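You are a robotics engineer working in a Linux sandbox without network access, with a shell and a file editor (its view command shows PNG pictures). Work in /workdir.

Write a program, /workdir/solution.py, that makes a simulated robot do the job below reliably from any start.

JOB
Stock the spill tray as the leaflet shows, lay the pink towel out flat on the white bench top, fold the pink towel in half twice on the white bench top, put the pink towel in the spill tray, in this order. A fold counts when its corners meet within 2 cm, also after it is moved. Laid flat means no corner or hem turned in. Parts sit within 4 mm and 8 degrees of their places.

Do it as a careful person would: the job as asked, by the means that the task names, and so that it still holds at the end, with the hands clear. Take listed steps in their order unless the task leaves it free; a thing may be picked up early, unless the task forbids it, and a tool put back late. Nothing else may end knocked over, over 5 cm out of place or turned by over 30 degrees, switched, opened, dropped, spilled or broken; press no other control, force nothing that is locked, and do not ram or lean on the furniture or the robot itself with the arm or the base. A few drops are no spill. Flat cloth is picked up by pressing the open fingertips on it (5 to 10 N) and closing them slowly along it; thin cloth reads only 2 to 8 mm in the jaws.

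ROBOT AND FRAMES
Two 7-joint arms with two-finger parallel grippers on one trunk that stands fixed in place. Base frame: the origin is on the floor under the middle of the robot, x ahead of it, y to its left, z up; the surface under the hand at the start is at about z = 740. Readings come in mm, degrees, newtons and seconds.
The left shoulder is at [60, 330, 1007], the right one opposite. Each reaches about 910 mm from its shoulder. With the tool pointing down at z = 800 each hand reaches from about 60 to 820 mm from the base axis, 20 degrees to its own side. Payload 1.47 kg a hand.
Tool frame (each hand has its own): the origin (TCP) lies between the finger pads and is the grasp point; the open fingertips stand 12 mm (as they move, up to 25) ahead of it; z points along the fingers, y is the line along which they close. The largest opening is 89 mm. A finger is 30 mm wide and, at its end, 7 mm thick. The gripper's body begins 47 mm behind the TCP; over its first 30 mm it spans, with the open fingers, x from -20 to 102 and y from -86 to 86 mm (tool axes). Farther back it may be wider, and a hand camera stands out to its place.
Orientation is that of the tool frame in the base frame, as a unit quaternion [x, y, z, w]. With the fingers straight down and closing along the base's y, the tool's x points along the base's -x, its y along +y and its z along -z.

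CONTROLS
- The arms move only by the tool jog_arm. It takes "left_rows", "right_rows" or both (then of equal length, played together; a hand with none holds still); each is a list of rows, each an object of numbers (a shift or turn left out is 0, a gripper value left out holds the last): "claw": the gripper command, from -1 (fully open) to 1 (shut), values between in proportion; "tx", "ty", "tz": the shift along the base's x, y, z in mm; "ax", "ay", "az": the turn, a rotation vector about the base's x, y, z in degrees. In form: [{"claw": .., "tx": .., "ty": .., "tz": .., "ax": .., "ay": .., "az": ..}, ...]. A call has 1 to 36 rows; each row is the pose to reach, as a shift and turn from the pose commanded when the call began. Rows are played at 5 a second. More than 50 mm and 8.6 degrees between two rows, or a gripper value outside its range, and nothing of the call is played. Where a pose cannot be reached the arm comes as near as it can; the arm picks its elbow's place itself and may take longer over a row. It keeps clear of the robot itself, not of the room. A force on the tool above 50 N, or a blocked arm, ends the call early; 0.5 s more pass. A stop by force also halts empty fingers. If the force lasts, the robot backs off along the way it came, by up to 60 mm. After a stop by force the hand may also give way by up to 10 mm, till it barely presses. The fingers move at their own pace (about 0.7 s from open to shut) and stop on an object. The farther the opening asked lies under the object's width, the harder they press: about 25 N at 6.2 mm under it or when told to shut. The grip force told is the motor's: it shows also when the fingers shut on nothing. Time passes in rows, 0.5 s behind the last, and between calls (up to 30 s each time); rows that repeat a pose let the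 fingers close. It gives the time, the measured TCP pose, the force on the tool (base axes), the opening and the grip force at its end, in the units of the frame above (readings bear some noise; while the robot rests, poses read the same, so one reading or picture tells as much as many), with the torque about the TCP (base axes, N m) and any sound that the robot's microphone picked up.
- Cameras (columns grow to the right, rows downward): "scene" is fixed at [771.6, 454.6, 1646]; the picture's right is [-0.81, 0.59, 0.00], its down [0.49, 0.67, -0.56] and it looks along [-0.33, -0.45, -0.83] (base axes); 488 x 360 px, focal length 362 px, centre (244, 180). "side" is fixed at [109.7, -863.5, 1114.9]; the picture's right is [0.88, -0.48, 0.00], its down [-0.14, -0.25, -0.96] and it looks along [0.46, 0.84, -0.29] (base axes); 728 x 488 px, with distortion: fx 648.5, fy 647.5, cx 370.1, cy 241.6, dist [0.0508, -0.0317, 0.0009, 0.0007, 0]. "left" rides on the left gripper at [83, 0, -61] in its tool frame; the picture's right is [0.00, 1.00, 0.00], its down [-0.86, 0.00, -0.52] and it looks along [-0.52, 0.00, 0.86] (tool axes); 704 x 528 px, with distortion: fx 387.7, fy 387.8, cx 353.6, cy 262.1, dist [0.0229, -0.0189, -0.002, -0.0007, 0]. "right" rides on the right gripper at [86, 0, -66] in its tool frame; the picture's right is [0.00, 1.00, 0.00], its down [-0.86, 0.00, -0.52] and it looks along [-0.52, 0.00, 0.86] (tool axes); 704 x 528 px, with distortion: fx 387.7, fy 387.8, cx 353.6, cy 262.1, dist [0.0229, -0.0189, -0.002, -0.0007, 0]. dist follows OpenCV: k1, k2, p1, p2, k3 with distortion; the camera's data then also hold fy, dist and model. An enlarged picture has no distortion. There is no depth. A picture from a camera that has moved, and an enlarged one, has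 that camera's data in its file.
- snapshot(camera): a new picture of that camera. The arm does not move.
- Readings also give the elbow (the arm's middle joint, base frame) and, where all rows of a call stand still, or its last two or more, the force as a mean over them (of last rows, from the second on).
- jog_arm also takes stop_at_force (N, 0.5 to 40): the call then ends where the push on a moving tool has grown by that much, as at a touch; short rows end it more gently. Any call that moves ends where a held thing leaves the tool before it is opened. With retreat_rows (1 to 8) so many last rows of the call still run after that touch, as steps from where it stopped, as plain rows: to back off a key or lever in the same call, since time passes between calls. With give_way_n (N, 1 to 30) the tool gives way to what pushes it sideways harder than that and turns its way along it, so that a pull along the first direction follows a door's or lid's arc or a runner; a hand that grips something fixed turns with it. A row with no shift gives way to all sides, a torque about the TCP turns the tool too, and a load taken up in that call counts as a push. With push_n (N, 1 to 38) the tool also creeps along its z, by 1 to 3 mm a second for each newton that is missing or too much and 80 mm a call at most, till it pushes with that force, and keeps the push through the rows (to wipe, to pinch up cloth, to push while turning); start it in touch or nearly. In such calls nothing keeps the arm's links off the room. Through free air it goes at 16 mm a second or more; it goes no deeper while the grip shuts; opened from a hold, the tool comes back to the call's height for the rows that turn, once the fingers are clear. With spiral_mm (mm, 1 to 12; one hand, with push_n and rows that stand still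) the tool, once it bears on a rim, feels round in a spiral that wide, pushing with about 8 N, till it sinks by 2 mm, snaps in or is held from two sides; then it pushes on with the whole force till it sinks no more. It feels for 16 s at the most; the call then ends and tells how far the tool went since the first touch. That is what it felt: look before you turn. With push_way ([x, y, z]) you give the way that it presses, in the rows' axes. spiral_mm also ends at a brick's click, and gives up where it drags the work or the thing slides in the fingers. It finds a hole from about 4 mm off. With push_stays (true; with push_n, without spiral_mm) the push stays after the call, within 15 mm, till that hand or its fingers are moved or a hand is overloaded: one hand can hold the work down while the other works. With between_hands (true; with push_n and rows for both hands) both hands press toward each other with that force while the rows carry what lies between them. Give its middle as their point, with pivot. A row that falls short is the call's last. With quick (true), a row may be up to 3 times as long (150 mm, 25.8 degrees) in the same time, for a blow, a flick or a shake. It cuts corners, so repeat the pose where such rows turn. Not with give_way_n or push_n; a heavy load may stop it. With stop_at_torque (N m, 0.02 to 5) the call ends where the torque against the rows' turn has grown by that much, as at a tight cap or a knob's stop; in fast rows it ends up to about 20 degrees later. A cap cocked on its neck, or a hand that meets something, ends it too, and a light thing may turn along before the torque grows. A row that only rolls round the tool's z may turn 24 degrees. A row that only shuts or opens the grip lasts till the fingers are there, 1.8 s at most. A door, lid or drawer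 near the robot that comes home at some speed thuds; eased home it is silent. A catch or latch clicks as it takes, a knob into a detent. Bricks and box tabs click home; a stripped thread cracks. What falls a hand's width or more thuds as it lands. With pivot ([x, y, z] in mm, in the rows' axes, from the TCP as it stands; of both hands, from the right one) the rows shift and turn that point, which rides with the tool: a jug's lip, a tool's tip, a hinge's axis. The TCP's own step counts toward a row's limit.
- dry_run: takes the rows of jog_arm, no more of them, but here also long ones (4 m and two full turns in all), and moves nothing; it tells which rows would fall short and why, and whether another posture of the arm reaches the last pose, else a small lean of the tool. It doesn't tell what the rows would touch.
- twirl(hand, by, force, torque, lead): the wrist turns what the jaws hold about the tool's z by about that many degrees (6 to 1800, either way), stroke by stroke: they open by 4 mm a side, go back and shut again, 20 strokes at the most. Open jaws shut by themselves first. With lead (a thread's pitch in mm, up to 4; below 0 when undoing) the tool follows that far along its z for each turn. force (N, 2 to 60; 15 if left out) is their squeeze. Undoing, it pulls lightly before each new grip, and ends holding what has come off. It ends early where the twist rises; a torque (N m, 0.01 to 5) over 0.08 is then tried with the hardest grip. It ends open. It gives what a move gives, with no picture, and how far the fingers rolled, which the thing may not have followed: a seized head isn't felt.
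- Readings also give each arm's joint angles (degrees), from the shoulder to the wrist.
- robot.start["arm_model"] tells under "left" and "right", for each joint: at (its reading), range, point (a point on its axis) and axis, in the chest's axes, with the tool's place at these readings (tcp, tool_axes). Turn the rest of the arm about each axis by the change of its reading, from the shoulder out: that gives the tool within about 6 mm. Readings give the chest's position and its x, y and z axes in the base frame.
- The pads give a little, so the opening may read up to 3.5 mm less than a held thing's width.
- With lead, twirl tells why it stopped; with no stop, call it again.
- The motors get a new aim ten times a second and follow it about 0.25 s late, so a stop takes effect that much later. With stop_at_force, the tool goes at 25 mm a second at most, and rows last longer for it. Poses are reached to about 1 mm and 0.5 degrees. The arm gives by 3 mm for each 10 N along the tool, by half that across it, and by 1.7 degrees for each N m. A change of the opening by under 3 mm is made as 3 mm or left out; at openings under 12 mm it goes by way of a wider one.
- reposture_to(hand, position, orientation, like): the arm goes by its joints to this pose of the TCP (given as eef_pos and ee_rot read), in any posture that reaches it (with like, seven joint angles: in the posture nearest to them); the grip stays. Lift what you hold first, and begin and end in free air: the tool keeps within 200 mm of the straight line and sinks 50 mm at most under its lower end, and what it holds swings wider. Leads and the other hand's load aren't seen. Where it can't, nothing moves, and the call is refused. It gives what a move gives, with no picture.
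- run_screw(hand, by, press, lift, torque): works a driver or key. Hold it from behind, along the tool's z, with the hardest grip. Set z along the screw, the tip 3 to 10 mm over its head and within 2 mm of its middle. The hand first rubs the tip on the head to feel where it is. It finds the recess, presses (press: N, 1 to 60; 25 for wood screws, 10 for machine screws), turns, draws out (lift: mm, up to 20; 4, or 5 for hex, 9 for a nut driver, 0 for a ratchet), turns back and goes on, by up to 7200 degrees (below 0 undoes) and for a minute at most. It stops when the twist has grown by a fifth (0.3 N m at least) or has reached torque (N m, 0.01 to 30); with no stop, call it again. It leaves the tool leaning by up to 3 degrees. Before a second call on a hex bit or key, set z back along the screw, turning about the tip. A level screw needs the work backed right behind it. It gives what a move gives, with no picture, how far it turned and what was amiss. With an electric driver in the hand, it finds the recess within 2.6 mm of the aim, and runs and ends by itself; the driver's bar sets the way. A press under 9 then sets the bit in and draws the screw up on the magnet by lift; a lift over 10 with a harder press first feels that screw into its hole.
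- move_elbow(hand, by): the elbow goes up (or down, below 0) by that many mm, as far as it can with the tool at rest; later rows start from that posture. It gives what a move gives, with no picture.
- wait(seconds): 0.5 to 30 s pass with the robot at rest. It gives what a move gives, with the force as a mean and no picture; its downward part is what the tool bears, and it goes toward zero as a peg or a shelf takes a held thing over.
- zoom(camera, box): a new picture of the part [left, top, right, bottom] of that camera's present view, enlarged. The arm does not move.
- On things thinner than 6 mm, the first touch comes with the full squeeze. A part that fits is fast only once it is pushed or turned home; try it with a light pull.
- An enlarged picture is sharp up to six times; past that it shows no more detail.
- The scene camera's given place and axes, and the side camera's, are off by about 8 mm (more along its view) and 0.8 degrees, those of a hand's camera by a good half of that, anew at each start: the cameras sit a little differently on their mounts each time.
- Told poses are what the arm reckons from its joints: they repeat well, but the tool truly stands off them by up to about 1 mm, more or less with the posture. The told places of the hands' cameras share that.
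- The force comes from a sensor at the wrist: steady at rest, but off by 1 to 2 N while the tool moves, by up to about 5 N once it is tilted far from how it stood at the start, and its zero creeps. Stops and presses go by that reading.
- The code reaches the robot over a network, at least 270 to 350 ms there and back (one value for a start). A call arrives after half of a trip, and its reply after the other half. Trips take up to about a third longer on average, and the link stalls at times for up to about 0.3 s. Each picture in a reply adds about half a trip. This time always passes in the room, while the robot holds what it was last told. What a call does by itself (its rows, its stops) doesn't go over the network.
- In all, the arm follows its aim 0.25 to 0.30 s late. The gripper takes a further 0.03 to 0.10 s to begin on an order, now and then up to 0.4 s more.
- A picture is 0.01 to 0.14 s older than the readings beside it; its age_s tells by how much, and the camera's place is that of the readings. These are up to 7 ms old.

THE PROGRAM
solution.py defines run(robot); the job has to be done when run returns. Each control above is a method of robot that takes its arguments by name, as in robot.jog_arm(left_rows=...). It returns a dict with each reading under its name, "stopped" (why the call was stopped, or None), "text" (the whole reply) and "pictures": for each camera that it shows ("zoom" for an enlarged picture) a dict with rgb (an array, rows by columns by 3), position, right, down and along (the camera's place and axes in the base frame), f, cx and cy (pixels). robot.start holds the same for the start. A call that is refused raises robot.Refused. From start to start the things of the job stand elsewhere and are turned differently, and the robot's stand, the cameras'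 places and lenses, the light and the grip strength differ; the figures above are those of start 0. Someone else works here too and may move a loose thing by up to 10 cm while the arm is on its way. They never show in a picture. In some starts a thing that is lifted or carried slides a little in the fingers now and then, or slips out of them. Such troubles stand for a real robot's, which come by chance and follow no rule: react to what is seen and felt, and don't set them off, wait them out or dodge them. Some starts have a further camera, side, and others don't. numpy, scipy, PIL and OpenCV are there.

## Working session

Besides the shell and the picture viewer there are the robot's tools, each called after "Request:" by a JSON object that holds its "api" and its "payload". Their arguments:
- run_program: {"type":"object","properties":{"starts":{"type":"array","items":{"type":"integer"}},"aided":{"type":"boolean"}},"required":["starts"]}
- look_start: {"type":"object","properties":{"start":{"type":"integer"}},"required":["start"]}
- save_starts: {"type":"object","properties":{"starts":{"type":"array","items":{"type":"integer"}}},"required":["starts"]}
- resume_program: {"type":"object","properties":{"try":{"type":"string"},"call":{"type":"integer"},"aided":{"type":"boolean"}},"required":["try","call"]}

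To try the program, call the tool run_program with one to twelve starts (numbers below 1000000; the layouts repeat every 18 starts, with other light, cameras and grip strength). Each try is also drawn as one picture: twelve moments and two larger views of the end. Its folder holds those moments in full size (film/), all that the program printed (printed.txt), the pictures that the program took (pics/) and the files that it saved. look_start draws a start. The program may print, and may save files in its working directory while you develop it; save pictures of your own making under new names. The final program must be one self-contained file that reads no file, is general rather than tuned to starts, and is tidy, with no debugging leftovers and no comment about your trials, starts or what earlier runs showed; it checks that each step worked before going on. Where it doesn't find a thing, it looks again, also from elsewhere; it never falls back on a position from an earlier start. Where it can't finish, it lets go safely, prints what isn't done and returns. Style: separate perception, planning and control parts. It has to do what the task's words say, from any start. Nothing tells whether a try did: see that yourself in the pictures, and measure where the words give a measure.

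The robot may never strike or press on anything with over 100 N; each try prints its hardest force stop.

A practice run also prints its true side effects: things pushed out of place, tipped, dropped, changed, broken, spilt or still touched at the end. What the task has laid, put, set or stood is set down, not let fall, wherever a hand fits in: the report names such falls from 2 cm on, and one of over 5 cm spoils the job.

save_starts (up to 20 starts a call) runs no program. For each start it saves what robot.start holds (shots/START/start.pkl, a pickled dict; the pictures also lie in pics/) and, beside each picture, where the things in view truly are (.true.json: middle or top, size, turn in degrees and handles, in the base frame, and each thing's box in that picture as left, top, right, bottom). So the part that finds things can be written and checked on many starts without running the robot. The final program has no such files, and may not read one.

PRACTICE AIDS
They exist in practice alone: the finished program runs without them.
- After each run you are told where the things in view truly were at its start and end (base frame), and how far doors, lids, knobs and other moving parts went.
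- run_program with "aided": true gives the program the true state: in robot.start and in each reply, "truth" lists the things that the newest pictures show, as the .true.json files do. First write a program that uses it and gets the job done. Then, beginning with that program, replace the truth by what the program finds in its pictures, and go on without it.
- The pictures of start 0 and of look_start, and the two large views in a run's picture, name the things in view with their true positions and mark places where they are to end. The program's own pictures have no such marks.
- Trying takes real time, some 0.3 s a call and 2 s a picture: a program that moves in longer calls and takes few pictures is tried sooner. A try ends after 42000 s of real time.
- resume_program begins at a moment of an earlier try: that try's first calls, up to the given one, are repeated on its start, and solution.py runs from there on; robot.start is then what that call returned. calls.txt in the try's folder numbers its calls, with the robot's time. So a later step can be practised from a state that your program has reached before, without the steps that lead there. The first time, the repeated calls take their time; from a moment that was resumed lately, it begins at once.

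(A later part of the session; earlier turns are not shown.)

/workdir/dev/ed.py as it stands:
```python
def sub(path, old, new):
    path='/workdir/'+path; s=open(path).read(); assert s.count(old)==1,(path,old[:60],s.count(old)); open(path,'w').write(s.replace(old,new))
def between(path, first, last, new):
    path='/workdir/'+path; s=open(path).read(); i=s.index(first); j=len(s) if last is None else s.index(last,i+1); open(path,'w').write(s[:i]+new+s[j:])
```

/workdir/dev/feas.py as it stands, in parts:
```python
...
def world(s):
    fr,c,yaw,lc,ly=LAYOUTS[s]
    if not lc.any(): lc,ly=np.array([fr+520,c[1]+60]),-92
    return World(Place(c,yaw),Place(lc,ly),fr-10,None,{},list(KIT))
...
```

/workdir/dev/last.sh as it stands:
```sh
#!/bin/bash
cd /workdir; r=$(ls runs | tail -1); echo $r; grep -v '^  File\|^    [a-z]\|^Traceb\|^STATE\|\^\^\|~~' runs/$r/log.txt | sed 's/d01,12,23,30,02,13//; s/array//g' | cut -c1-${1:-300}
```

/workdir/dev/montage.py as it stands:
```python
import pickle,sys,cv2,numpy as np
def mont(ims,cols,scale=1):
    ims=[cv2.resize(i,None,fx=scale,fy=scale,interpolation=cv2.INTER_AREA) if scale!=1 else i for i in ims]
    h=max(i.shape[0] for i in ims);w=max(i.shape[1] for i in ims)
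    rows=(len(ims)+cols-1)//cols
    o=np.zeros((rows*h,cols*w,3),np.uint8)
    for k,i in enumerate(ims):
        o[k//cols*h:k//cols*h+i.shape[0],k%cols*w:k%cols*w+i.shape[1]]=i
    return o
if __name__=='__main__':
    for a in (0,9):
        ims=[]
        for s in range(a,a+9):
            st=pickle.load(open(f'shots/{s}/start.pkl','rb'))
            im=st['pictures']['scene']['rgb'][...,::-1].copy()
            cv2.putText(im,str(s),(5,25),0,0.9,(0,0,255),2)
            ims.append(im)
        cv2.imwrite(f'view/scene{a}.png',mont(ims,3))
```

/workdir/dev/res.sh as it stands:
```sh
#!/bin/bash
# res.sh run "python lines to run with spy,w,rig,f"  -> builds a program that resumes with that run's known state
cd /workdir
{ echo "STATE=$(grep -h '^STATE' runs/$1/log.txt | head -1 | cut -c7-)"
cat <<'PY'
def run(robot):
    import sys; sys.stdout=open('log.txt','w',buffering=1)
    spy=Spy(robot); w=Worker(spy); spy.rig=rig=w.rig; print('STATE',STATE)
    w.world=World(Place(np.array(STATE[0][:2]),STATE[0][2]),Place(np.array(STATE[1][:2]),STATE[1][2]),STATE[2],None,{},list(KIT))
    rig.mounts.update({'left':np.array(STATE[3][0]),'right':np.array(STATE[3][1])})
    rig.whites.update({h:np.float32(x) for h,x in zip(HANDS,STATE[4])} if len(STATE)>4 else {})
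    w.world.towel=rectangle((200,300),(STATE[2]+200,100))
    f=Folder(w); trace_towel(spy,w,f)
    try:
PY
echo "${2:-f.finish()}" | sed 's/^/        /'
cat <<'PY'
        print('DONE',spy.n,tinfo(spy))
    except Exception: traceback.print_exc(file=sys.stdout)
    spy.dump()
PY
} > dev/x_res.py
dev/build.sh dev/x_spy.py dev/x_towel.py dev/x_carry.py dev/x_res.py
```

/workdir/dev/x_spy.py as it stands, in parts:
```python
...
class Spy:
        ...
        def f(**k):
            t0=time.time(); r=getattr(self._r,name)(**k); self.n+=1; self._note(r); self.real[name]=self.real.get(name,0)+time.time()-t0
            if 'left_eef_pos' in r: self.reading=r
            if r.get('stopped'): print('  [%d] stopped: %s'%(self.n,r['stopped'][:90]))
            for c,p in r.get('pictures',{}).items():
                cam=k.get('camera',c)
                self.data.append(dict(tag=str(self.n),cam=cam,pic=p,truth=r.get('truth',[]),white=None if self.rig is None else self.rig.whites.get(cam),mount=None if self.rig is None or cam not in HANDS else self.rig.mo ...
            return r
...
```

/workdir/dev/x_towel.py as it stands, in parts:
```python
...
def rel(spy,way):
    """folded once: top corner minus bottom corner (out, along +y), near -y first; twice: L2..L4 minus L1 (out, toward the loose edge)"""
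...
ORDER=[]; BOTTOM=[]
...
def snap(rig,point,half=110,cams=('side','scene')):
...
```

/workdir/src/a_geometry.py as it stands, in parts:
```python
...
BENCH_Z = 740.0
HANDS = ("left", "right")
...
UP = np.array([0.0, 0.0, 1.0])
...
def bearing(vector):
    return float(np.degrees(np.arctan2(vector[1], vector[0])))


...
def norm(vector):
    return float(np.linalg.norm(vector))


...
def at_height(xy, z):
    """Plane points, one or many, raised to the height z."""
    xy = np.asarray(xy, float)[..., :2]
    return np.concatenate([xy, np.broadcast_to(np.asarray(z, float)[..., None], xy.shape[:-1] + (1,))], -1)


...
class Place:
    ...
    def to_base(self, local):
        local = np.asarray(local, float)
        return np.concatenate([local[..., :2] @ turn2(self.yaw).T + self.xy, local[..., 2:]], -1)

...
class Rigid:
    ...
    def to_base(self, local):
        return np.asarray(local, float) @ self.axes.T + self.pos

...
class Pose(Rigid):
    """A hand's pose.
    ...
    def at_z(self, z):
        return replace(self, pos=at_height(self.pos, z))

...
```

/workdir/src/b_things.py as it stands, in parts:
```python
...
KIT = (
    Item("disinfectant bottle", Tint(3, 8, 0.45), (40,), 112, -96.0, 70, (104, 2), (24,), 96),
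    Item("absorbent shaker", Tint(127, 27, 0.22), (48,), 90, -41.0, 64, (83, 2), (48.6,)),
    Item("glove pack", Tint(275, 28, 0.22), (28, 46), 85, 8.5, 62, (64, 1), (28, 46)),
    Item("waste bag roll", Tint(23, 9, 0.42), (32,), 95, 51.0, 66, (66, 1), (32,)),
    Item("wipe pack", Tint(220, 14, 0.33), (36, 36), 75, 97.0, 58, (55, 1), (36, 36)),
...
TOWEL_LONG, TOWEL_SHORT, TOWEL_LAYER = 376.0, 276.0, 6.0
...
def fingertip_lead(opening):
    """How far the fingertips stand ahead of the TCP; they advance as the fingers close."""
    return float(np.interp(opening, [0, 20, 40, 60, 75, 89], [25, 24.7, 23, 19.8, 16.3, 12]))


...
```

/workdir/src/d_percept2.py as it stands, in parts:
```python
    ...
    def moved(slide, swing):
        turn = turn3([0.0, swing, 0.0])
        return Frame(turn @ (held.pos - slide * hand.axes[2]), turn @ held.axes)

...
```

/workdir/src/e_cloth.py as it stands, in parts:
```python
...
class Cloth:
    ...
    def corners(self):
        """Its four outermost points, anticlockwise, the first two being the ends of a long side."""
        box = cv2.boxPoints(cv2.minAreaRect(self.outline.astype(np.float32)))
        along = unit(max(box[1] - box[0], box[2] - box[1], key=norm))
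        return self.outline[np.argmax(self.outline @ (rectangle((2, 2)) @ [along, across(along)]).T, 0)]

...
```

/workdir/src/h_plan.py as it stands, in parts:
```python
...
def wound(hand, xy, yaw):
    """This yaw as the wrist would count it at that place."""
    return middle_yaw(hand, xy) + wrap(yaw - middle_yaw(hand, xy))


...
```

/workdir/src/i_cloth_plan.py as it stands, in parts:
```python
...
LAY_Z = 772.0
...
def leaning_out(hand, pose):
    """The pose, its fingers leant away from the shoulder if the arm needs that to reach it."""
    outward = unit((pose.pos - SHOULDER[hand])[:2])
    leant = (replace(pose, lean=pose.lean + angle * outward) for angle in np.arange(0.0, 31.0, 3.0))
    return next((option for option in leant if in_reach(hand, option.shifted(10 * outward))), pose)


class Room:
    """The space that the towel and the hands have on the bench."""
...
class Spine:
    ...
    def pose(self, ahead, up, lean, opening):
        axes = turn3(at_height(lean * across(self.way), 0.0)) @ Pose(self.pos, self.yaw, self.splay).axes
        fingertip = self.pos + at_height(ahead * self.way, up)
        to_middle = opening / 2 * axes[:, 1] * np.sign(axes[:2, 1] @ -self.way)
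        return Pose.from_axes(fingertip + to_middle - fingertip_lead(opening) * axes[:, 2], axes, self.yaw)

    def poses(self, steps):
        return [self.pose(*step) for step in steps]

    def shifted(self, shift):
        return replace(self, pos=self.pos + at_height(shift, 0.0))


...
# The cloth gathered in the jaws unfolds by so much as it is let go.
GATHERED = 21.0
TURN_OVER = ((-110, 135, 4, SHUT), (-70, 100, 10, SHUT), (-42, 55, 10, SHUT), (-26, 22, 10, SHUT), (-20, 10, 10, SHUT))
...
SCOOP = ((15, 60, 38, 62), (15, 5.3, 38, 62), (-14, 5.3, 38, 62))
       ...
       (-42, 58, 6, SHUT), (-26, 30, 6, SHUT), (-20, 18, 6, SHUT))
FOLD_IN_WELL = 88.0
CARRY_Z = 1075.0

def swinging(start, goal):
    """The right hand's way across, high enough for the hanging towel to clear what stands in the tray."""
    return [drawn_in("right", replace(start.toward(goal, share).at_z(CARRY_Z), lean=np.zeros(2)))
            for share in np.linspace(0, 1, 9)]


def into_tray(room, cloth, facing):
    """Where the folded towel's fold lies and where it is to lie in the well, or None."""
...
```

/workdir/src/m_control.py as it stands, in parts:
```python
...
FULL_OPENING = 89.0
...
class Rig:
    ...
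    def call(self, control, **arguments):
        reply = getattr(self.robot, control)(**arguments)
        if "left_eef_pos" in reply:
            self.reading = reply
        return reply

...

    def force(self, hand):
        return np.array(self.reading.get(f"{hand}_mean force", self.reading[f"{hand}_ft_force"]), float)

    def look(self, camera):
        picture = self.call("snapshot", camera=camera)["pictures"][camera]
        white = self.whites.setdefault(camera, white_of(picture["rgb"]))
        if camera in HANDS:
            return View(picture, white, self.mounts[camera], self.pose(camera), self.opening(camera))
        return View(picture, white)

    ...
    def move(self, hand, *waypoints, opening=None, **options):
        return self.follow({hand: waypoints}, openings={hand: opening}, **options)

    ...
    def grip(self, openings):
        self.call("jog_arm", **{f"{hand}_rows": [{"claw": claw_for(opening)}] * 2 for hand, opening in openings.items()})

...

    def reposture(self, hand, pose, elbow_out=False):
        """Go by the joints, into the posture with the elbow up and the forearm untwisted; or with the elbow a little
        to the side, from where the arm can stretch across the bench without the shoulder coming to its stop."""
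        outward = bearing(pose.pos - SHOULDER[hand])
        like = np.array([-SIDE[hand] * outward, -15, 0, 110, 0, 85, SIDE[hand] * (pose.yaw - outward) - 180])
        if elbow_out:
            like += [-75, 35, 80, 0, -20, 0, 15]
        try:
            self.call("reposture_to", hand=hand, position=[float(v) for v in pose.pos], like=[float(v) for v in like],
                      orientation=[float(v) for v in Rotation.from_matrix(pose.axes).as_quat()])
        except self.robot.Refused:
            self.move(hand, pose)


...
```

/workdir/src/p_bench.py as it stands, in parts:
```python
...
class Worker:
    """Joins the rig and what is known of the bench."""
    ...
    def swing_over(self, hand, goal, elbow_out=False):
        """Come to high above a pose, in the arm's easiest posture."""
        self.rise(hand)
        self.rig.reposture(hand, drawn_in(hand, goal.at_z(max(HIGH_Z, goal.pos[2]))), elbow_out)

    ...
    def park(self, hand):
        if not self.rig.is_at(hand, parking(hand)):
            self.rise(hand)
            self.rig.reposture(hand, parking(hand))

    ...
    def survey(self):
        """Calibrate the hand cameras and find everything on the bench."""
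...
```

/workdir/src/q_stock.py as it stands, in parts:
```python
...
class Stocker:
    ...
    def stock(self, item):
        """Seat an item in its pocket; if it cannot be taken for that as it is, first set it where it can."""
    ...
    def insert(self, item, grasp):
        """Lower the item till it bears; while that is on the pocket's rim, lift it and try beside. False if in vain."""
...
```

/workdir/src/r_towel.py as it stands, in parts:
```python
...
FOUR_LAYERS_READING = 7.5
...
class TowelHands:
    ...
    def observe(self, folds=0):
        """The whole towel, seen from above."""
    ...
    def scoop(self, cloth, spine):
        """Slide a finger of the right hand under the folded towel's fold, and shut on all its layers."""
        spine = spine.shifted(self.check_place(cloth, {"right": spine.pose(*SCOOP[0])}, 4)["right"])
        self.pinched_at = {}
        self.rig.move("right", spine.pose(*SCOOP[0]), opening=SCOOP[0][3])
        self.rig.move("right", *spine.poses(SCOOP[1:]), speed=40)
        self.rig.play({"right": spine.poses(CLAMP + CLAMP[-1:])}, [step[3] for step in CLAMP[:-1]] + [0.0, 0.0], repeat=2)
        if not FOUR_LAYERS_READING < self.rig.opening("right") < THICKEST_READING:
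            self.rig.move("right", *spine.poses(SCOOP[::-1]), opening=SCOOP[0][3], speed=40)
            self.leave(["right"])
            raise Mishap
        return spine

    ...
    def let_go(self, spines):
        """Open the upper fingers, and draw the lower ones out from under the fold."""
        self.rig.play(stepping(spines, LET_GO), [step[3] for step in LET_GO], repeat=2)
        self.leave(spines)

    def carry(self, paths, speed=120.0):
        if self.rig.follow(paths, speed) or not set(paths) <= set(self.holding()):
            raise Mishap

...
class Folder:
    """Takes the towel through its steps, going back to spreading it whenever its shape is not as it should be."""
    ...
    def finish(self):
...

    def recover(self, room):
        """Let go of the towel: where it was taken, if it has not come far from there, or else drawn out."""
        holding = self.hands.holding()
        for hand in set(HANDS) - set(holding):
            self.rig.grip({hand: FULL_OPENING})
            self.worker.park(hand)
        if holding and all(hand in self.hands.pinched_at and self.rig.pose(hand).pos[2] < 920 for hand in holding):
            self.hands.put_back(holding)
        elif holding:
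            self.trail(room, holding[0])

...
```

```bash
cd /workdir && cat src/h_plan.py; cat dev/x_spy.py dev/x_towel.py dev/x_all.py dev/x_carry.py
```

```text
# ======================================================================================
# Planning: what is where, reach and clearance
# ======================================================================================

SHOULDER = {hand: np.array([60.0, 330.0 * SIDE[hand], 1007.0]) for hand in HANDS}
ARM_SPAN = (150.0, 634.0)
WRIST_BEHIND_TCP, WRIST_OFFSET = 247.0, 76.0
CAMERA_IN_TOOL = np.array([85.0, 0.0, -63.0])
HIGH_Z = 1100.0
ROOM_TO_SLIDE = 30.0


@dataclass
class World:
    """What is known of the things on the bench."""
    tray: Place = None
    leaflet: Place = None
    front_x: float = None
    towel: np.ndarray = None
    loose: dict = field(default_factory=dict)
    stocked: list = field(default_factory=list)

    @property
    def well(self):
        return self.tray.to_base(rectangle(WELL_SIZE, WELL_CENTRE))

    def pocket(self, item):
        """The item's pose when it is seated."""
        return Frame(self.tray.to_base([item.pocket_x, POCKET_Y, TRAY_FLOOR]), turn3(self.tray.yaw * UP))

    def stocked_solids(self):
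        return [self.pocket(item).to_base(item_solid(item)) for item in self.stocked]

    def solids(self, but=(), towel=True, tray=True):
        found = [frame.to_base(item_solid(item)) for item, frame in self.loose.items() if item not in but]
        found += self.stocked_solids() + [self.leaflet.to_base(leaflet_solid())]
        if tray:
            found += tray_parts(self.tray)
        if towel and self.towel is not None:
            found.append(prism(self.towel, BENCH_Z, BENCH_Z + 60))
        return found

    def levels_at(self, xy):
        """The heights at which a thing about here could rest; none if it is off the bench or out of reach."""
        if (xy[0] < self.front_x - 25 or min(norm(xy - SHOULDER[hand][:2]) for hand in HANDS) > 880
                or outside_by(rectangle(LEAFLET_FOOT), self.leaflet.to_local(xy))[0] < -15):
            return []
        on_tray = self.tray.to_local(xy)
        if outside_by(rectangle(TRAY_SIZE), on_tray)[0] < 0:
            return [TRAY_FLOOR] + [TRAY_TOP] * int(on_tray[1] > 35)
        if self.towel is not None and outside_by(self.towel, xy)[0] < -15:
            return [BENCH_Z, BENCH_Z + 20, BENCH_Z + 40]
        return [BENCH_Z]


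class Obstacles:
    def __init__(self, solids):
        self.faces = [np.unique(ConvexHull(solid).equations.round(4), axis=0) for solid in solids]

    def gap(self, points):
        """The least distance from these points to any obstacle, or a little less."""
        points = np.reshape(points, (-1, 3))
        return min((float((points @ f[:, :3].T + f[:, 3]).max(1).min()) for f in self.faces), default=np.inf)


class Relief:
    """How high a point has to be, over each spot of the bench, to keep a margin from all that stands there."""

    def __init__(self, solids, margin=18.0):
        self.grid = LevelMap((-200, -1100), (1300, 1100), margin / 3)
        self.tops = np.full(self.grid.points.shape[:2], BENCH_Z + margin)
        disc = cv2.getStructuringElement(cv2.MORPH_ELLIPSE, (7, 7))
        for solid in solids:
            near = cv2.dilate(self.grid.fill(hull_of(solid[:, :2])).astype(np.uint8), disc) > 0
            faces = ConvexHull(solid).equations
            faces = faces[faces[:, 2] > 0.1]
            tops = ((margin - faces[:, 3] - self.grid.points[near] @ faces[:, :2].T) / faces[:, 2]).min(1)
            self.tops[near] = np.maximum(self.tops[near], tops)

    def lift(self, points):
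        """How far these points have to rise, all together, to be clear."""
        cells = np.clip(np.round(self.grid.to_cells(points)).astype(int), 0, np.array(self.tops.shape[::-1]) - 1)
        return float((self.tops[cells[..., 1], cells[..., 0]] - points[..., 2]).max())


def block(xs, ys, zs, spacing=15.0):
    axes = [np.linspace(low, high, int(np.ceil(abs(high - low) / spacing)) + 1) for low, high in (xs, ys, zs)]
    return np.stack(np.meshgrid(*axes), -1).reshape(-1, 3)


def hand_points(opening):
    """Points that fill a hand, in its tool frame."""
    half = opening / 2
    parts = [block((-20, 20), (-half - 42, half + 42), (-77, -47)), block((60, 104), (-24, 24), (-85, -47)),
             block((-65, 65), (-65, 65), (-300, -90), 33.0)]
    for side in (-1, 1):
        parts.append(block((-15, 15), (side * half, side * (half + 11)), (-20, fingertip_lead(opening))))
        parts.append(block((-15, 15), (side * half, side * (half + 26)), (-47, -25)))
    return np.vstack(parts)


def in_reach(hand, pose):
    fingers = pose.axes[:, 2]
    to_shoulder = SHOULDER[hand] - (pose.pos - WRIST_BEHIND_TCP * fingers)
    along = to_shoulder @ fingers
    span = np.hypot(along, norm(to_shoulder - along * fingers) - WRIST_OFFSET)
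    return ARM_SPAN[0] < span < ARM_SPAN[1]


def middle_yaw(hand, xy):
    """The yaw at which the wrist has the most play."""
    return bearing(np.asarray(xy)[:2] - SHOULDER[hand][:2]) + SIDE[hand] * 172.0


def wound(hand, xy, yaw):
    """This yaw as the wrist would count it at that place."""
    return middle_yaw(hand, xy) + wrap(yaw - middle_yaw(hand, xy))


def can_take(hand, pose):
    return in_reach(hand, pose) and abs(pose.yaw - middle_yaw(hand, pose.pos)) < 152.0


def route(hand, start, goal, world, opening, load=None, but=()):
    """Waypoints from one pose to another: up, across at the lowest clear height, and down.

    A load is kept high enough to slide in the fingers, over the bench, and round tall things if that is not far.
    """
    relief = Relief(world.solids(but))
    shares = np.linspace(0, 1, 41)
    turned = [start.toward(goal, share).axes for share in shares]
    offsets = np.array([hand_points(opening) @ axes.T for axes in turned])
    if load is not None:
        offsets = np.hstack([offsets, [load @ axes.T - ROOM_TO_SLIDE * UP for axes in turned]])
    way = (goal.pos - start.pos)[:2]
    best = (np.inf, None)
    for aside in (0,) if load is None else (0, 50, -50, 100, -100, 160, -160, 220, -220):
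        via = start.toward(goal, 0.5).shifted(aside * across(unit(way)))
        track = np.array([np.interp(shares, [0, 0.5, 1], [start.pos[k], via.pos[k], goal.pos[k]]) for k in (0, 1)]).T
        z = relief.lift(offsets + at_height(track, 0.0)[:, None])
        cost = 5 * z + np.hypot(norm(way), 2 * aside)
        if cost < best[0] and (aside == 0 or in_reach(hand, via.at_z(z)) and via.pos[0] > world.front_x + 50):
            best = (cost, [pose.at_z(max(z, pose.pos[2])) for pose in (start, via, goal)])
    return [drawn_in(hand, pose) for pose in best[1]] + [goal]


def drawn_in(hand, pose):
    """The pose, moved level toward the shoulder until the arm reaches it."""
    way = unit((SHOULDER[hand] - pose.pos)[:2])
    for shift in np.arange(0.0, 400.0, 5.0):
        if in_reach(hand, pose.shifted(shift * way)):
            return pose.shifted(shift * way)
    return pose


def viewing(hand, point, height, yaw, aside=0.0, slant=17.0):
    """A pose whose camera is that high over the point and has it in the clear part of its picture."""
    forward = heading(yaw)
    eye = np.asarray(point)[:2] - height * np.tan(np.radians(slant)) * forward + aside * across(forward)
    pos = at_height(eye + CAMERA_IN_TOOL[0] * forward, point[2] + height + CAMERA_IN_TOOL[2])
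    return drawn_in(hand, Pose(pos, wound(hand, pos, yaw)))


def aiming(hand, pos, point, twist=0.0, slant=17.0):
    """A pose at pos that leans toward a far point, to have it in the clear part of its picture."""
    way = np.asarray(point) - pos
    lean = max(np.degrees(np.arctan2(norm(way[:2]) + 60.0, 60.0 - way[2])) - slant, 0.0)
    return drawn_in(hand, Pose(np.array(pos, float), wound(hand, pos, bearing(way) + twist), lean * unit(way[:2])))


# ======================================================================================
# Planning: moving the items
# ======================================================================================

LOOK_BACK = 115.0
LEANS = (0, 10, -10, 18, -18, 26, -26, 34, 42)


@dataclass(frozen=True)
class Grasp:
    """A hand's pose on an item; held is the item's pose in the tool frame."""
    hand: str
    pose: Pose
    width: float
    held: Frame
    cost: float = 0.0

    @property
    def opening(self):
        return min(self.width + 34.0, 89.0)

    def backed_off(self, distance):
        return self.pose.shifted(-distance * self.pose.axes[:, 2])

    def pose_for(self, frame, near_yaw):
        """The hand's pose that brings the held item to this pose."""
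        axes = frame.axes @ self.held.axes.T
        return Pose.from_axes(frame.pos - axes @ self.held.pos, axes, near_yaw)


def upright_holds(item, frame, leans):
    """Place, yaw, lean, width and cost of each way to hold an upright item."""
    if item.is_round:
        sides = [(yaw, item.size[0]) for yaw in np.arange(0.0, 360.0, 15.0)]
    else:
        sides = [(frame.yaw + 90 * k, item.size[(k + 1) % 2]) for k in range(4)]
    return [(frame.to_base((item.grip_height + abs(lean) / 4) * UP), yaw, lean, width, abs(lean) + 10 * (lean < 0))
            for (yaw, width), lean in itertools.product(sides, leans)]


def lying_holds(item, frame):
    """The same for a lying item: from its top end at a slant, to stand it up, or else from above, to turn it."""
    level = frame.to_base(item_solid(item))[:, 2].min()
    width = item.size[-1 if abs(frame.axes[2, 0]) > 0.7 else 0]
    ways = [(0.62, 0, -52, 0), (0.62, 0, -44, 10)]
    ways += [(share, turn, lean, 100 - lean / 3 + 50 * abs(share - 0.5))
             for share in (0.3, 0.5, 0.66) for turn in (0, 180) for lean in (0, -15, -30)]
    spots = [frame.to_base(way[0] * item.height * UP) for way in ways]
    return [(at_height(spot, max(spot[2], level + 30)), frame.yaw + turn, lean, width, cost)
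            for spot, (_, turn, lean, cost) in zip(spots, ways)]


def grasps(world, hand, item, frame, for_pocket=False):
    """Ways for a hand to take an item, best first; for the pocket, only those from straight above that fit it."""
    hard = Obstacles(world.solids(but=[item], towel=False))
    soft = Obstacles(world.solids(but=[item]))
    if frame.is_upright:
        holds = upright_holds(item, frame, (0,) if for_pocket else LEANS)
    else:
        holds = [] if for_pocket else lying_holds(item, frame)
    found = []
    for pos, yaw, lean, width, cost in holds:
        pose = Pose(pos, wound(hand, pos, yaw), lean * heading(yaw))
        grasp = Grasp(hand, pose, width, pose.relative(frame))
        if for_pocket and width != item.size[-1]:
            continue
        if not all(can_take(hand, p) for p in (pose, pose.shifted(60 * UP), grasp.backed_off(LOOK_BACK))):
            continue
        swept = np.array([grasp.backed_off(d).to_base(hand_points(grasp.opening)) for d in (0, 30, 70, LOOK_BACK)])
        gap = hard.gap(swept)
        if gap > 4:
            cost += 2 * max(25 - gap, 0) + max(10 - soft.gap(swept), 0) + abs(pose.yaw - middle_yaw(hand, pos)) / 40
            found.append(replace(grasp, cost=cost))
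    return sorted(found, key=lambda grasp: grasp.cost)


def pocket_pose(world, item):
    """The right hand's pose with the item seated: fingers across the rack, camera where it has most room."""
    pos = world.pocket(item).to_base(item.grip_height * UP)
    obstacles = Obstacles(world.solids(but=[item], towel=False, tray=False))
    options = []
    for turn in (180.0, 0.0):
        pose = Pose(pos, wound("right", pos, world.tray.yaw + turn))
        if can_take("right", pose):
            options.append((obstacles.gap(pose.to_base(hand_points(item.size[-1] + 16))), pose))
    if not options:
        raise Trouble(f"the pocket of the {item.name} is out of reach")
    return max(options, key=lambda option: min(option[0], 7.0))[1]


def relay_poses(world, item, grasp):
    """Poses that set the held item down free on the bench, within the right hand's reach, best first.

    It is set upright if the hand can lean that far, and else laid with its top toward that hand's shoulder.
    """
    axes = grasp.pose.carrying(grasp.held).axes
    righting = turn_onto(axes[:, 2], UP)
    can_stand = (righting @ grasp.pose.axes)[2, 2] < -0.62
    others = [hull_of(solid[:, :2]) for solid in world.solids(but=[item], tray=False) + [tray_solid(world.tray)]]
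    spots = LevelMap((world.front_x + 70, -420), (720, 330), 20.0).points.reshape(-1, 2)
    room = np.min([outside_by(outline, spots) for outline in others], 0) - (item.radius if can_stand else 90)
    way = np.linalg.norm(spots - grasp.pose.pos[:2], axis=1)
    obstacles = Obstacles(world.solids(but=[item], towel=False))
    points = hand_points(grasp.opening)
    for index in np.argsort(way / 12 - np.minimum(room, 75)):
        xy = spots[index]
        if room[index] < 15 or not in_reach("right", Pose(at_height(xy + 12 * unit(xy), 940.0), 0.0)):
            continue
        first = 0.0 if can_stand else bearing(SHOULDER["right"][:2] - xy) - bearing(axes[:, 2])
        for turn in first + np.array([0, -30, 30, -60, 60, -90, 90]):
            goal = resting(item, xy, turn3(turn * UP) @ (righting @ axes if can_stand else axes))
            pose = grasp.pose_for(goal, middle_yaw(grasp.hand, xy))
            if (can_take(grasp.hand, pose) and in_reach(grasp.hand, pose.shifted(100 * UP))
                    and pose.to_base(points)[:, 2].min() > BENCH_Z + 2
                    and obstacles.gap([pose.shifted(z * UP).to_base(points) for z in (0, 50, 100)]) > 12):
                yield pose
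                break

import pickle, time, traceback
np.set_printoptions(suppress=True, linewidth=200, precision=1)
class Spy:
    """Development wrapper: keeps the truth and the pictures."""
    def __init__(self, robot):
        self._r=robot; self.start=robot.start; self.Refused=robot.Refused; self.T={}; self.n=0; self.data=[]; self.reading=robot.start; self.rig=None; self.real={}; self.t0=time.time()
        self._note(robot.start)
    def _note(self,r):
        for t in r.get('truth',[]):
            if 'centre' in t: self.T[t['name']]=t
    def __getattr__(self,name):
        def f(**k):
            t0=time.time(); r=getattr(self._r,name)(**k); self.n+=1; self._note(r); self.real[name]=self.real.get(name,0)+time.time()-t0
            if 'left_eef_pos' in r: self.reading=r
            if r.get('stopped'): print('  [%d] stopped: %s'%(self.n,r['stopped'][:90]))
            for c,p in r.get('pictures',{}).items():
                cam=k.get('camera',c)
                self.data.append(dict(tag=str(self.n),cam=cam,pic=p,truth=r.get('truth',[]),white=None if self.rig is None else self.rig.whites.get(cam),mount=None if self.rig is None or cam not in HANDS else self.rig.mounts[cam].copy(),reading={a:b for a,b in self.reading.items() if a not in('pictures','truth','text')}))
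            return r
        return f
    def dump(self): print('REAL',round(time.time()-self.t0),{k:round(v) for k,v in self.real.items()},len(self.data),'pics'); pickle.dump(self.data,open('data.pkl','wb'))
    def err(self,name,place,period=360):
        t=self.T.get(name)
        return None if t is None or place is None else '%s %.1f z%d tilt%d'%((place.xy-t['centre'][:2]).round(1),wrap(place.yaw-t['yaw'],period),t['foot_top_z'][0],t['tilt'])
    def ferr(self,item,f):
        t=self.T.get(item.name)
        return None if t is None or f is None else '%s %.1f %s | z%d tilt%d'%((item_middle(item,f)-t['centre']).round(1),0 if item.is_round else wrap(f.yaw-t['yaw'],90),'up' if f.is_upright else 'LYING %d'%f.yaw,t['foot_top_z'][0],t['tilt'])
def trace(spy,obj,name,show=lambda r,*a,**k:r):
    f=getattr(obj,name) if not isinstance(obj,dict) else obj[name]
    def g(*a,**k):
        r=f(*a,**k); print('  [%d t%d] %s'%(spy.n,spy.reading['time'],name),show(r,*a,**k)); return r
    if isinstance(obj,dict): obj[name]=g
    else: setattr(obj,name,g)
def trace_stock(spy,w,st):
    def inh(it):
        t=spy.T.get(it.name); return t and ((w.rig.pose('right').to_local(t['centre'])-[0,0,it.grip_height-it.height/2]).round(1),t['tilt'])
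    trace(spy,st,'measure',lambda r,h,it:(h,it.name[:8],spy.ferr(it,r)))
    trace(spy,st,'search',lambda r,it:spy.ferr(it,w.world.loose.get(it)))
    trace(spy,st,'take',lambda r,it,g,fp:(g.hand,r is not None,'lean',round(norm(g.pose.lean)),fp))
    trace(spy,st,'relay',lambda r,it,g:spy.ferr(it,w.world.loose.get(it)))
    trace(spy,st,'as_held',lambda r,it,g:((r.held.pos-g.held.pos).round(1),'true',inh(it)))
    trace(spy,st,'insert',lambda r,it,g:(r,(w.rig.pose('right').pos-pocket_pose(w.world,it).pos).round(1)))
    trace(spy,st.seat.__func__.__globals__,'refine_tray',lambda r,*a:spy.err('spill tray',r))
    trace(spy,st.seat.__func__.__globals__,'fit_tray',lambda r,*a,**k:round(float(r[2]),2))
    trace(spy,st,'make_room')
    f=w.rig.follow
    def follow(paths,*a,**k):
        r=f(paths,*a,**k)
        if r==FELL_SHORT: print('  [%d] FELL SHORT'%spy.n,{h:(w.rig.pose(h).pos.round(),p[-1].pos.round(),round(p[-1].yaw),w.rig.reading[h+'_joint angles']) for h,p in paths.items()},[b for a,b in w.rig.reading.items() if 'reach' in a])
        return r
    w.rig.follow=follow
def do_stock(spy,w):
    st=Stocker(w); trace_stock(spy,w,st)
    w.survey()
    print('mounts',{h:w.rig.mounts[h].round(2).tolist() for h in HANDS},'tray',spy.err('spill tray',w.world.tray),'leaf',spy.err('leaflet',w.world.leaflet),w.world.front_x,w.rig.reading['time'])
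    for it,p in w.world.loose.items(): print('  ',it.name,spy.ferr(it,p))
    for it in KIT:
        st.stock(it); print('STOCKED',it.name,spy.ferr(it,w.world.pocket(it)),w.rig.reading['time'],spy.n)
    print('STATE',[[*map(float,p.xy.round(1)),round(float(p.yaw),1)] for p in (w.world.tray,w.world.leaflet)]+[w.world.front_x,[w.rig.mounts[h].round(2).tolist() for h in HANDS],[[round(float(x),3) for x in w.rig.whites[h]] for h in HANDS]])
def corners(spy): return np.array(spy.T['pink towel']['own_corners']) if 'pink towel' in spy.T else np.zeros((4,3))
def tinfo(spy):
    t=spy.T.get('pink towel')
    if not t: return ''
    c=corners(spy); d=np.linalg.norm(c[:,None,:2]-c[None,:,:2],axis=2)
    return 'open %.2f top %d z%s d01,12,23,30,02,13 %s'%(t['lies_open'],t['top_z'],(c[:,2]-743).astype(int).tolist(),[int(d[a,b]) for a,b in((0,1),(1,2),(2,3),(3,0),(0,2),(1,3))])
def rel(spy,way):
    """folded once: top corner minus bottom corner (out, along +y), near -y first; twice: L2..L4 minus L1 (out, toward the loose edge)"""
    c=corners(spy); A=np.array([way,across(way)]).T
    if np.ptp(c[:,:2]@A,axis=0).max()<120:
        order=ORDER or list(np.argsort(c[:,2])); c=c[order]; A[:,1]*=np.sign((c[:,:2].mean(0)-spy.T['pink towel']['centre'][:2])@A[:,1])
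        d=np.linalg.norm(c[:,None,:2]-c[None,:,:2],axis=2).max()
        return ' REL %s z%s max %d'%(((c[1:,:2]-c[0,:2])@A).round().astype(int).tolist(),(c[:,2]-c[0,2]).astype(int).tolist(),d)
    A[:,1]*=np.sign(A[1,1]); i=np.argsort(c[:,1]); r=[sorted(i[k:k+2],key=lambda j:BOTTOM.index(j) if BOTTOM else c[j,2]) for k in(0,2)]
    ORDER[:]=[r[1][0],r[1][1],r[0][1],r[0][0]]
    return ' REL %s'%np.array([(c[b,:2]-c[a,:2])@A for a,b in r]).round().astype(int).tolist()
ORDER=[]; BOTTOM=[]
def which(spy,xy):
    d=np.linalg.norm(corners(spy)[:,:2]-xy[:2],axis=1); return '%d@%d'%(d.argmin(),d.min())
def trace_towel(spy,w,f):
    H=f.hands; G=f.finish.__func__.__globals__
    inwell=lambda r:outside_by(w.world.well,r.middle)[0]<0
    def obs(r,folds=0,*a):
        if folds==0: BOTTOM[:]=list(np.argsort(-corners(spy)[:,0]))
        c=r.corners(); sides=np.linalg.norm(np.roll(c,-1,0)-c,axis=1)
        return 'f%d cover %.2f mid %s ang %d sides %s mis %s dbt %s | %s'%(folds,r.cover,r.middle.astype(int),wrap(bearing(c[1]-c[0])-90,180),sides.round().astype(int),np.array(r.misfit(TOWEL_SHAPES[folds][0])).round().astype(int),np.sort([t.doubt for t in r.tips()])[:4].max(initial=0).round(1),tinfo(spy)[:18 if folds else 999]+(rel(spy,-f.fold_faces)+(' well %.0f %s'%(outside_by(w.world.well,r.outline).max(),(w.world.tray.to_local(r.middle)-WELL_CENTRE).round()) if inwell(r) else '') if folds else ''))
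    trace(spy,H,'observe',obs)
    g=H.take
    def take(cloth,poses,pinch):
        tags={h:which(spy,p.pos) for h,p in poses.items()}; print('[%d] AIM'%spy.n,[p.pos[:2].round().tolist() for p in poses.values()])
        try: r=g(cloth,poses,pinch)
        except Mishap: print('  [%d] take FAILED'%spy.n,tags,{h:w.rig.pose(h).pos.round() for h in poses}); raise
        print('  [%d] take'%spy.n,tags,{h[0]:(r[h].astype(int).tolist(),w.rig.opening(h)) for h in poses}); return r
    H.take=take
    p0=w.rig.press
    def press(hands,*a):
        p0(hands,*a)
        if min(w.rig.opening(h) for h in hands)<3 or len(hands)==1: print('  [%d] press'%spy.n,{h[0]:(w.rig.opening(h),w.rig.pose(h).pos[2],w.rig.force(h)[2]) for h in hands})
    w.rig.press=press
    trace(spy,H,'stretch',lambda r,room,hold,span:('span',round(r),'side',hold.side))
    pl=w.rig.play
    def play(paths,ops,**k):
        pl(paths,ops,**k)
        if ops[-1]==0: print('  [%d] scoop'%spy.n,{h[0]:(w.rig.opening(h),round(w.rig.force(h)[2],1)) for h in paths})
    w.rig.play=play
    trace(spy,H,'let_go',lambda r,*a:'')
    trace(spy,f,'shake_out',lambda r,*a:''); trace(spy,f,'recover',lambda r,*a:'')
    c0=H.carry
    def carry(paths,*a):
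        try: c0(paths,*a)
        except Mishap: print('  [%d] carry LOST'%spy.n,{h[0]:(w.rig.opening(h),w.rig.pose(h).pos.round(),p[-1].pos.round()) for h,p in paths.items()}); raise
    H.carry=carry
def do_towel(spy,w):
    f=Folder(w); trace_towel(spy,w,f); G=f.finish.__func__.__globals__; G['MOST_GOES']=15
    p0=f.put_in_tray
    def put(*a):
        r=p0(*a)
        if r: f.spread=lambda *a:1/0
        return r
    f.put_in_tray=put
    f.finish(); print('DONE',spy.n,tinfo(spy))
def snap(rig,point,half=110,cams=('side','scene')):
    for cam in cams:
        if cam not in FIXED:
            try: FIXED[cam]=View(rig.robot._r.snapshot(camera=cam)['pictures'][cam],np.ones(3))
            except Exception: FIXED[cam]=None
        v=FIXED[cam]
        if v is None: continue
        px=v.project(np.array(point,float)); r=half/v.pixel_size(point); h,w_=v.rgb.shape[:2]
        box=[max(px[0]-r*1.3,0),max(px[1]-r,0),min(px[0]+r*1.3,w_),min(px[1]+r,h)]
        if box[2]-box[0]>10 and box[3]-box[1]>10: rig.call('zoom',camera=cam,box=[int(b) for b in box]); return
FIXED={}
def run(robot):
    import sys; sys.stdout=open('log.txt','w',buffering=1)
    spy=Spy(robot); w=Worker(spy); spy.rig=w.rig
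    try:
        do_stock(spy,w); print('TOWEL from',spy.n); do_towel(spy,w)
        for h in HANDS: w.park(h)
    except Exception: traceback.print_exc(file=sys.stdout)
    spy.dump()
def watch(spy,w,f,on=True):
    rig=w.rig; H=f.hands; G=f.finish.__func__.__globals__
    trace(spy,H,'follow_end',lambda r,*a:(r,corners(spy).round().tolist()))
    l0=H.let_go
    def let_go(sp):
        p=np.mean([s.pos for s in sp.values()],0)-at_height(50*list(sp.values())[0].way,-30)
        if on and f.folds: rig.look('right'); print('   held',corners(spy).round().tolist(),[s.pos.round().tolist() for s in sp.values()])
        l0(sp)
        if on and f.folds: snap(rig,p,130)
    H.let_go=let_go
    c0=H.carry
    def carry(*a):
        try: c0(*a)
        except Mishap: print([l for l in rig.reading['text'].splitlines() if 'reach' in l or 'joint ang' in l or 'ft_force' in l]); raise
    H.carry=carry
def steps(f,n,folds=0,faces=None):
    f.folds=folds; f.fold_faces=None if faces is None else np.array(faces,float)
    for _ in range(n):
        cloth=f.hands.observe(f.folds); print('   has_folds',f.folds,cloth.has_folds(f.folds))
        if not {0:f.fold_once,1:f.fold_again,2:f.put_in_tray}[f.folds](Room(f.world),cloth): print('NO PLAN'); return
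    f.hands.observe(f.folds)
def pinches(spy,w,f,variants):
    rig=w.rig; H=f.hands; G=f.finish.__func__.__globals__
    for take,push in variants:
        room=Room(w.world); room.fits=lambda *a,**k:True
        cloth=H.observe(1); starts,goals=second_fold(room,cloth)
        P={h:s.pose(*take) for h,s in starts.items()}
        H.approach(P); op=take[3]
        rig.follow({h:[p.shifted(20*UP),p] for h,p in P.items()},100,openings=dict.fromkeys(P,op))
        rig.press(P,[op]*6+list(np.arange(op-4,11.9,-4))+[0.]*4,push); rig.grip(dict.fromkeys(P,0.))
        print('VAR',take,push,[(rig.opening(h),(rig.pose(h).pos-P[h].pos).round(1)) for h in P])
        rig.follow({h:[rig.pose(h).shifted(45*UP)] for h in P},60)
        rig.look('right'); rig.look('left'); print('   ',[rig.opening(h) for h in P],corners(spy).round().tolist(),rig.pose('right').pos)
        rig.follow({h:[rig.pose(h).shifted([0,-4,-38])] for h in P},60); H.release(P,50)
```

```bash
cd /workdir && cat dev/show.py dev/l.py; ls runs | tail -4; ls runs/066_start10 runs/066_start10/pics | head -60; dev/last.sh | grep -v "AIM\|has_folds"
```

```text
"""show.py cols scale run:tag,tag ..."""
import sys;sys.path.insert(0,'/workdir/dev')
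from montage import *
ims=[]
for a in sys.argv[3:]:
    run,tags=a.split(':'); d=pickle.load(open(f'/workdir/runs/{run}/data.pkl','rb')); es=[]
    for t in tags.split(','):
        if '-' in t: lo,hi=map(int,t.split('-')); es+=[x for x in d if lo<=int(x['tag'])<=hi]
        else: es+=[x for x in d if int(x['tag'])>=int(t)][:1]
    for e in es:
        im=e['pic']['rgb'][...,::-1].copy(); cv2.putText(im,f"{run[-7:]} {e['tag']} {e['cam']}",(5,25),0,0.8,(0,0,255),2); ims.append(im)
cv2.imwrite('/workdir/view/a.png',mont(ims,int(sys.argv[1]),float(sys.argv[2])))
sys_argv=None
exec(open('/workdir/dev/t19.py').read().split("if len(sys.argv)")[0])
def get(run,n):
    run='runs/'+run; W=world_of(run); d=pickle.load(open(run+'/data.pkl','rb')); e=[x for x in d if int(x['tag'])<=n][-1]
    return W,Room(W),spot_cloth(dview(e,e['mount'])),np.array(tdict(e['truth'])['pink towel']['own_corners'])
063_start10
064_start10
065_start10
066_start10
runs/066_start10:
calls.txt
data.pkl
film
film.png
log.txt
pics
printed.txt
solution.py

runs/066_start10/pics:
387_left.json
387_left.png
389_left.json
389_left.png
393_left.json
393_left.png
394_right.json
394_right.png
407_left.json
407_left.png
411_left.json
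411_left.png
412_right.json
412_right.png
418_right.json
418_right.png
420_right.json
420_right.png
423_side.json
423_side.png
424_zoom.json
424_zoom.png
429_left.json
429_left.png
433_right.json
433_right.png
441_right.json
441_right.png
444_zoom.json
444_zoom.png
448_right.json
448_right.png
066_start10
  [2 t761] observe f0 cover 1.02 mid [506 133] ang 0 sides [375 273 377 276] mis [3 9 1] dbt 2.3 | open 1.00 top 747 z[2, 4, 0, 0]  [373, 275, 376, 274, 463, 464]
  [10] take {'left': '3@137', 'right': '2@144'} {'l': ([1, 0], 6.4), 'r': ([0, -2], 4.8)}
  [14 t805] let_go 
  [19 t816] observe f1 cover 0.50 mid [425 183] ang 4 sides [374 136 375 137] mis [5 7 2] dbt 2.0 | open 0.51 top 762  REL [[7, 0], [5, 0]]
  [27] take {'left': '1@119', 'right': '1@16'} {'l': ([-4, 2], 10.0), 'r': ([3, 2], 8.4)}
  [29 t845] follow_end (([   2. , -145.5]), [[347.0, 214.0, 743.0], [373.0, 49.0, 904.0], [367.0, 45.0, 911.0], [342.0, 213.0, 751.0]])
   held [[347.0, 213.0, 743.0], [354.0, 170.0, 765.0], [347.0, 168.0, 773.0], [342.0, 212.0, 752.0]] [[468.0, 208.0, 752.0], [368.0, 200.0, 752.0]]
  [33 t856] let_go 
  [39 t867] observe f2 cover 0.25 mid [430 131] ang 1 sides [188 134 176 137] mis [16  6  2] dbt 3.4 | open 0.26 top 774  REL [[0, 5], [2, -1], [-15, -4]] z[0, 7, 22, 30] max 18
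  [46] scoop {'r': (11.6, np.float64(6.2))}
   held [[608.0, -345.0, 747.0], [570.0, -349.0, 776.0], [589.0, -340.0, 763.0], [613.0, -342.0, 754.0]] [[486.0, -470.0, 744.0]]
  [52 t915] let_go 
  [57 t924] observe f2 cover 0.25 mid [ 548 -437] ang -67 sides [183 128 189 129] mis [14 21 14] dbt 4.9 | open 0.27 top 781  REL [[5, 1], [-15, 14], [-34, 13]] z[0, 7, 16, 28] max 40 well -5 [-18.   3.]
DONE 57 open 0.27 top 781 z[4, 32, 20, 11]  [36, 18, 24, 5, 20, 40]
REAL 455 {'jog_arm': 419, 'snapshot': 17, 'reposture_to': 16, 'zoom': 1} 14 pics
```

```bash
cd /workdir && python dev/show.py 3 0.8 066_start10:33-60
```

```text
(no output)
```

View /workdir/view/a.png

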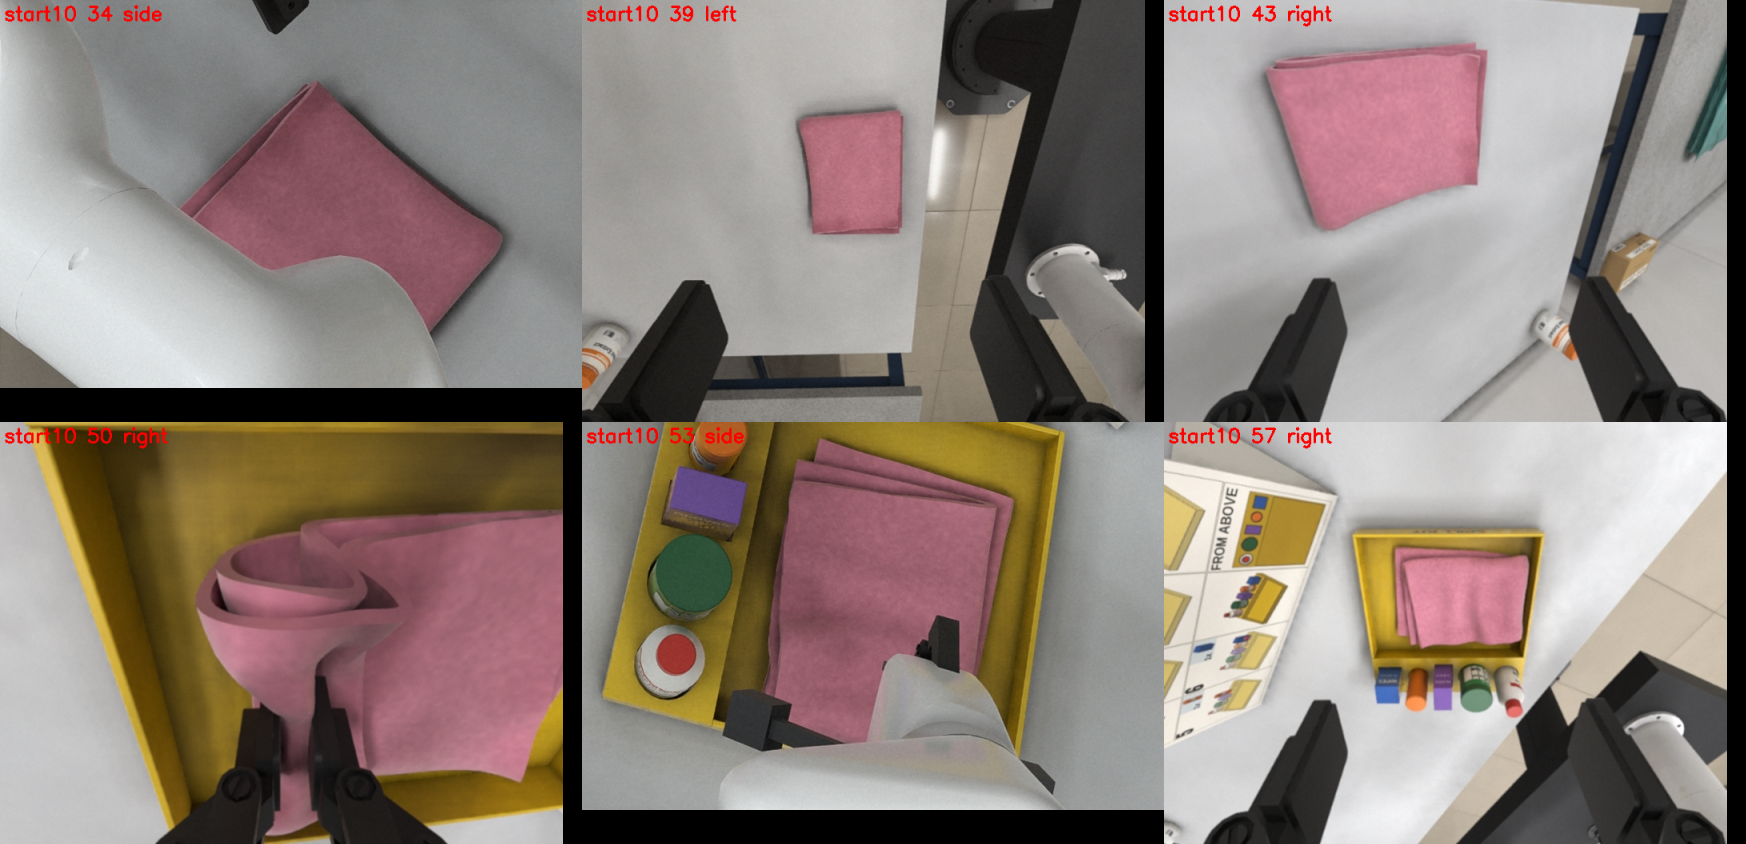

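```bash
cd /workdir && cat > src/z_run.py <<'EOF'


# ======================================================================================
# The job as a whole
# ======================================================================================

def clear_hands(worker):
    """Set down whatever the hands still hold, let go of it, and take them out of the way."""
    rig = worker.rig
    for hand in HANDS:
        if rig.is_gripping(hand):
            rig.move(hand, rig.pose(hand).at_z(LAY_Z), stop_at_force=3, speed=25)
        rig.grip({hand: min(rig.opening(hand) + 30, FULL_OPENING)})
    for hand in HANDS:
        worker.park(hand)


def run(robot):
    worker = Worker(robot)
    stocker, folder = Stocker(worker), Folder(worker)
    try:
        worker.survey()
        for item in KIT:
            stocker.stock(item)
        folder.finish()
        print("Done: the tray is stocked, and the folded towel lies in it.")
    except (Trouble, robot.Refused) as trouble:
        undone = [f"put the {item.name} in its pocket" for item in KIT if item not in worker.world.stocked]
        print(f"Stopped: {trouble}. Not done: {'; '.join(undone + folder.steps_left())}.")
    clear_hands(worker)
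EOF
cat > /tmp/e.py <<'EOF'
import sys; sys.path.insert(0,'/workdir/dev')
from ed import *
sub('src/m_control.py','''    def force(self, hand):''','''    def is_gripping(self, hand):
        return self.reading[f"{hand}_gripper_force"] > 5 and self.opening(hand) > 1

    def force(self, hand):''')
sub('src/m_control.py','''    def reposture(self''','''    def hold_down(self, hand, push):
        """Press along the fingers, and keep pressing till the hand is moved."""
        self.call("jog_arm", push_n=push, push_stays=True, **{f"{hand}_rows": [{"tz": 0.0}] * 10})

    def reposture(self''')
sub('src/r_towel.py','''    def recover(self, room):''','''    def steps_left(self):
        steps = ["lay the towel out flat", "fold it in half", "fold it in half again", "put it in the tray"]
        return steps[0 if self.folds is None else self.folds + 1:]

    def recover(self, room):''')
sub('src/i_cloth_plan.py','''def swinging(start''','''def steadying(spine):
    """The left hand's pose on top of the folded towel, which keeps its layers from being drawn into the right one."""
    xy = spine.pos[:2] - 105 * spine.way
    return Pose(at_height(xy, BENCH_Z + 4 * TOWEL_LAYER + fingertip_lead(STEADYING_OPENING)),
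                wound("left", xy, bearing(spine.way)))


def swinging(start''')
sub('src/i_cloth_plan.py','''FOLD_IN_WELL =''','''STEADYING_OPENING = 50.0
FOLD_IN_WELL =''')
sub('src/i_cloth_plan.py','GATHERED = 21.0','GATHERED = 15.0')
sub('src/r_towel.py','''        self.rig.move("right", spine.pose(*SCOOP[0]), opening=SCOOP[0][3])
''','''        self.rig.move("right", spine.pose(*SCOOP[0]), opening=SCOOP[0][3])
        self.worker.swing_over("left", steadying(spine), elbow_out=True)
        self.rig.move("left", steadying(spine).shifted(100 * UP), steadying(spine).shifted(10 * UP),
                      opening=STEADYING_OPENING, speed=150)
        self.rig.hold_down("left", 8.0)
''')
sub('src/r_towel.py','''        if not FOUR_LAYERS_READING <''','''        self.worker.park("left")
        if not FOUR_LAYERS_READING <''')
EOF
python /tmp/e.py
cat >> dev/x_carry.py <<'EOF'
def hang(spy,rig):
    c=corners(spy)[ORDER]; p=rig.pose('right'); tip=p.to_base([0,0,25.])
    d=np.linalg.norm(c-tip,axis=1); return 'HANG dist %s drop %s'%((d[1:]-d[0]).round(),(c[0,2]-c[1:,2]).round())
def bench_moves(spy,w,f,n,prep=lambda k:None):
    """pick the folded towel up and lay it on the same spot"""
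    rig=w.rig; H=f.hands; G=f.finish.__func__.__globals__
    for k in range(n):
        prep(k); cloth=H.observe(2); start=into_tray(Room(w.world),cloth,f.fold_faces)[0]
        start=H.scoop(cloth,start); rig.look('right'); print('   clamped',rel(spy,-f.fold_faces),corners(spy)[ORDER[0]])
        H.carry({'right':[leaning_out('right',p) for p in start.poses(G['LIFT'])]},100)
        snap(rig,rig.pose('right').pos-100*UP,130); print('  ',hang(spy,rig))
        H.carry({'right':[leaning_out('right',p) for p in start.poses(((-230,215,0,10),(-230,172,0,10),(-160,160,0,10),(-105,135,3,10))+G['LAY'][4:])]},70)
        H.let_go({'right':start})
def folds(f):
    f.folds=0
    for step in (f.fold_once,f.fold_again): step(Room(f.world),f.hands.observe(f.folds))
EOF
dev/res.sh 048_start10 "watch(spy,w,f); folds(f); bench_moves(spy,w,f,2); steps(f,1,2,f.fold_faces)"
```

```text
2633 solution.py
```

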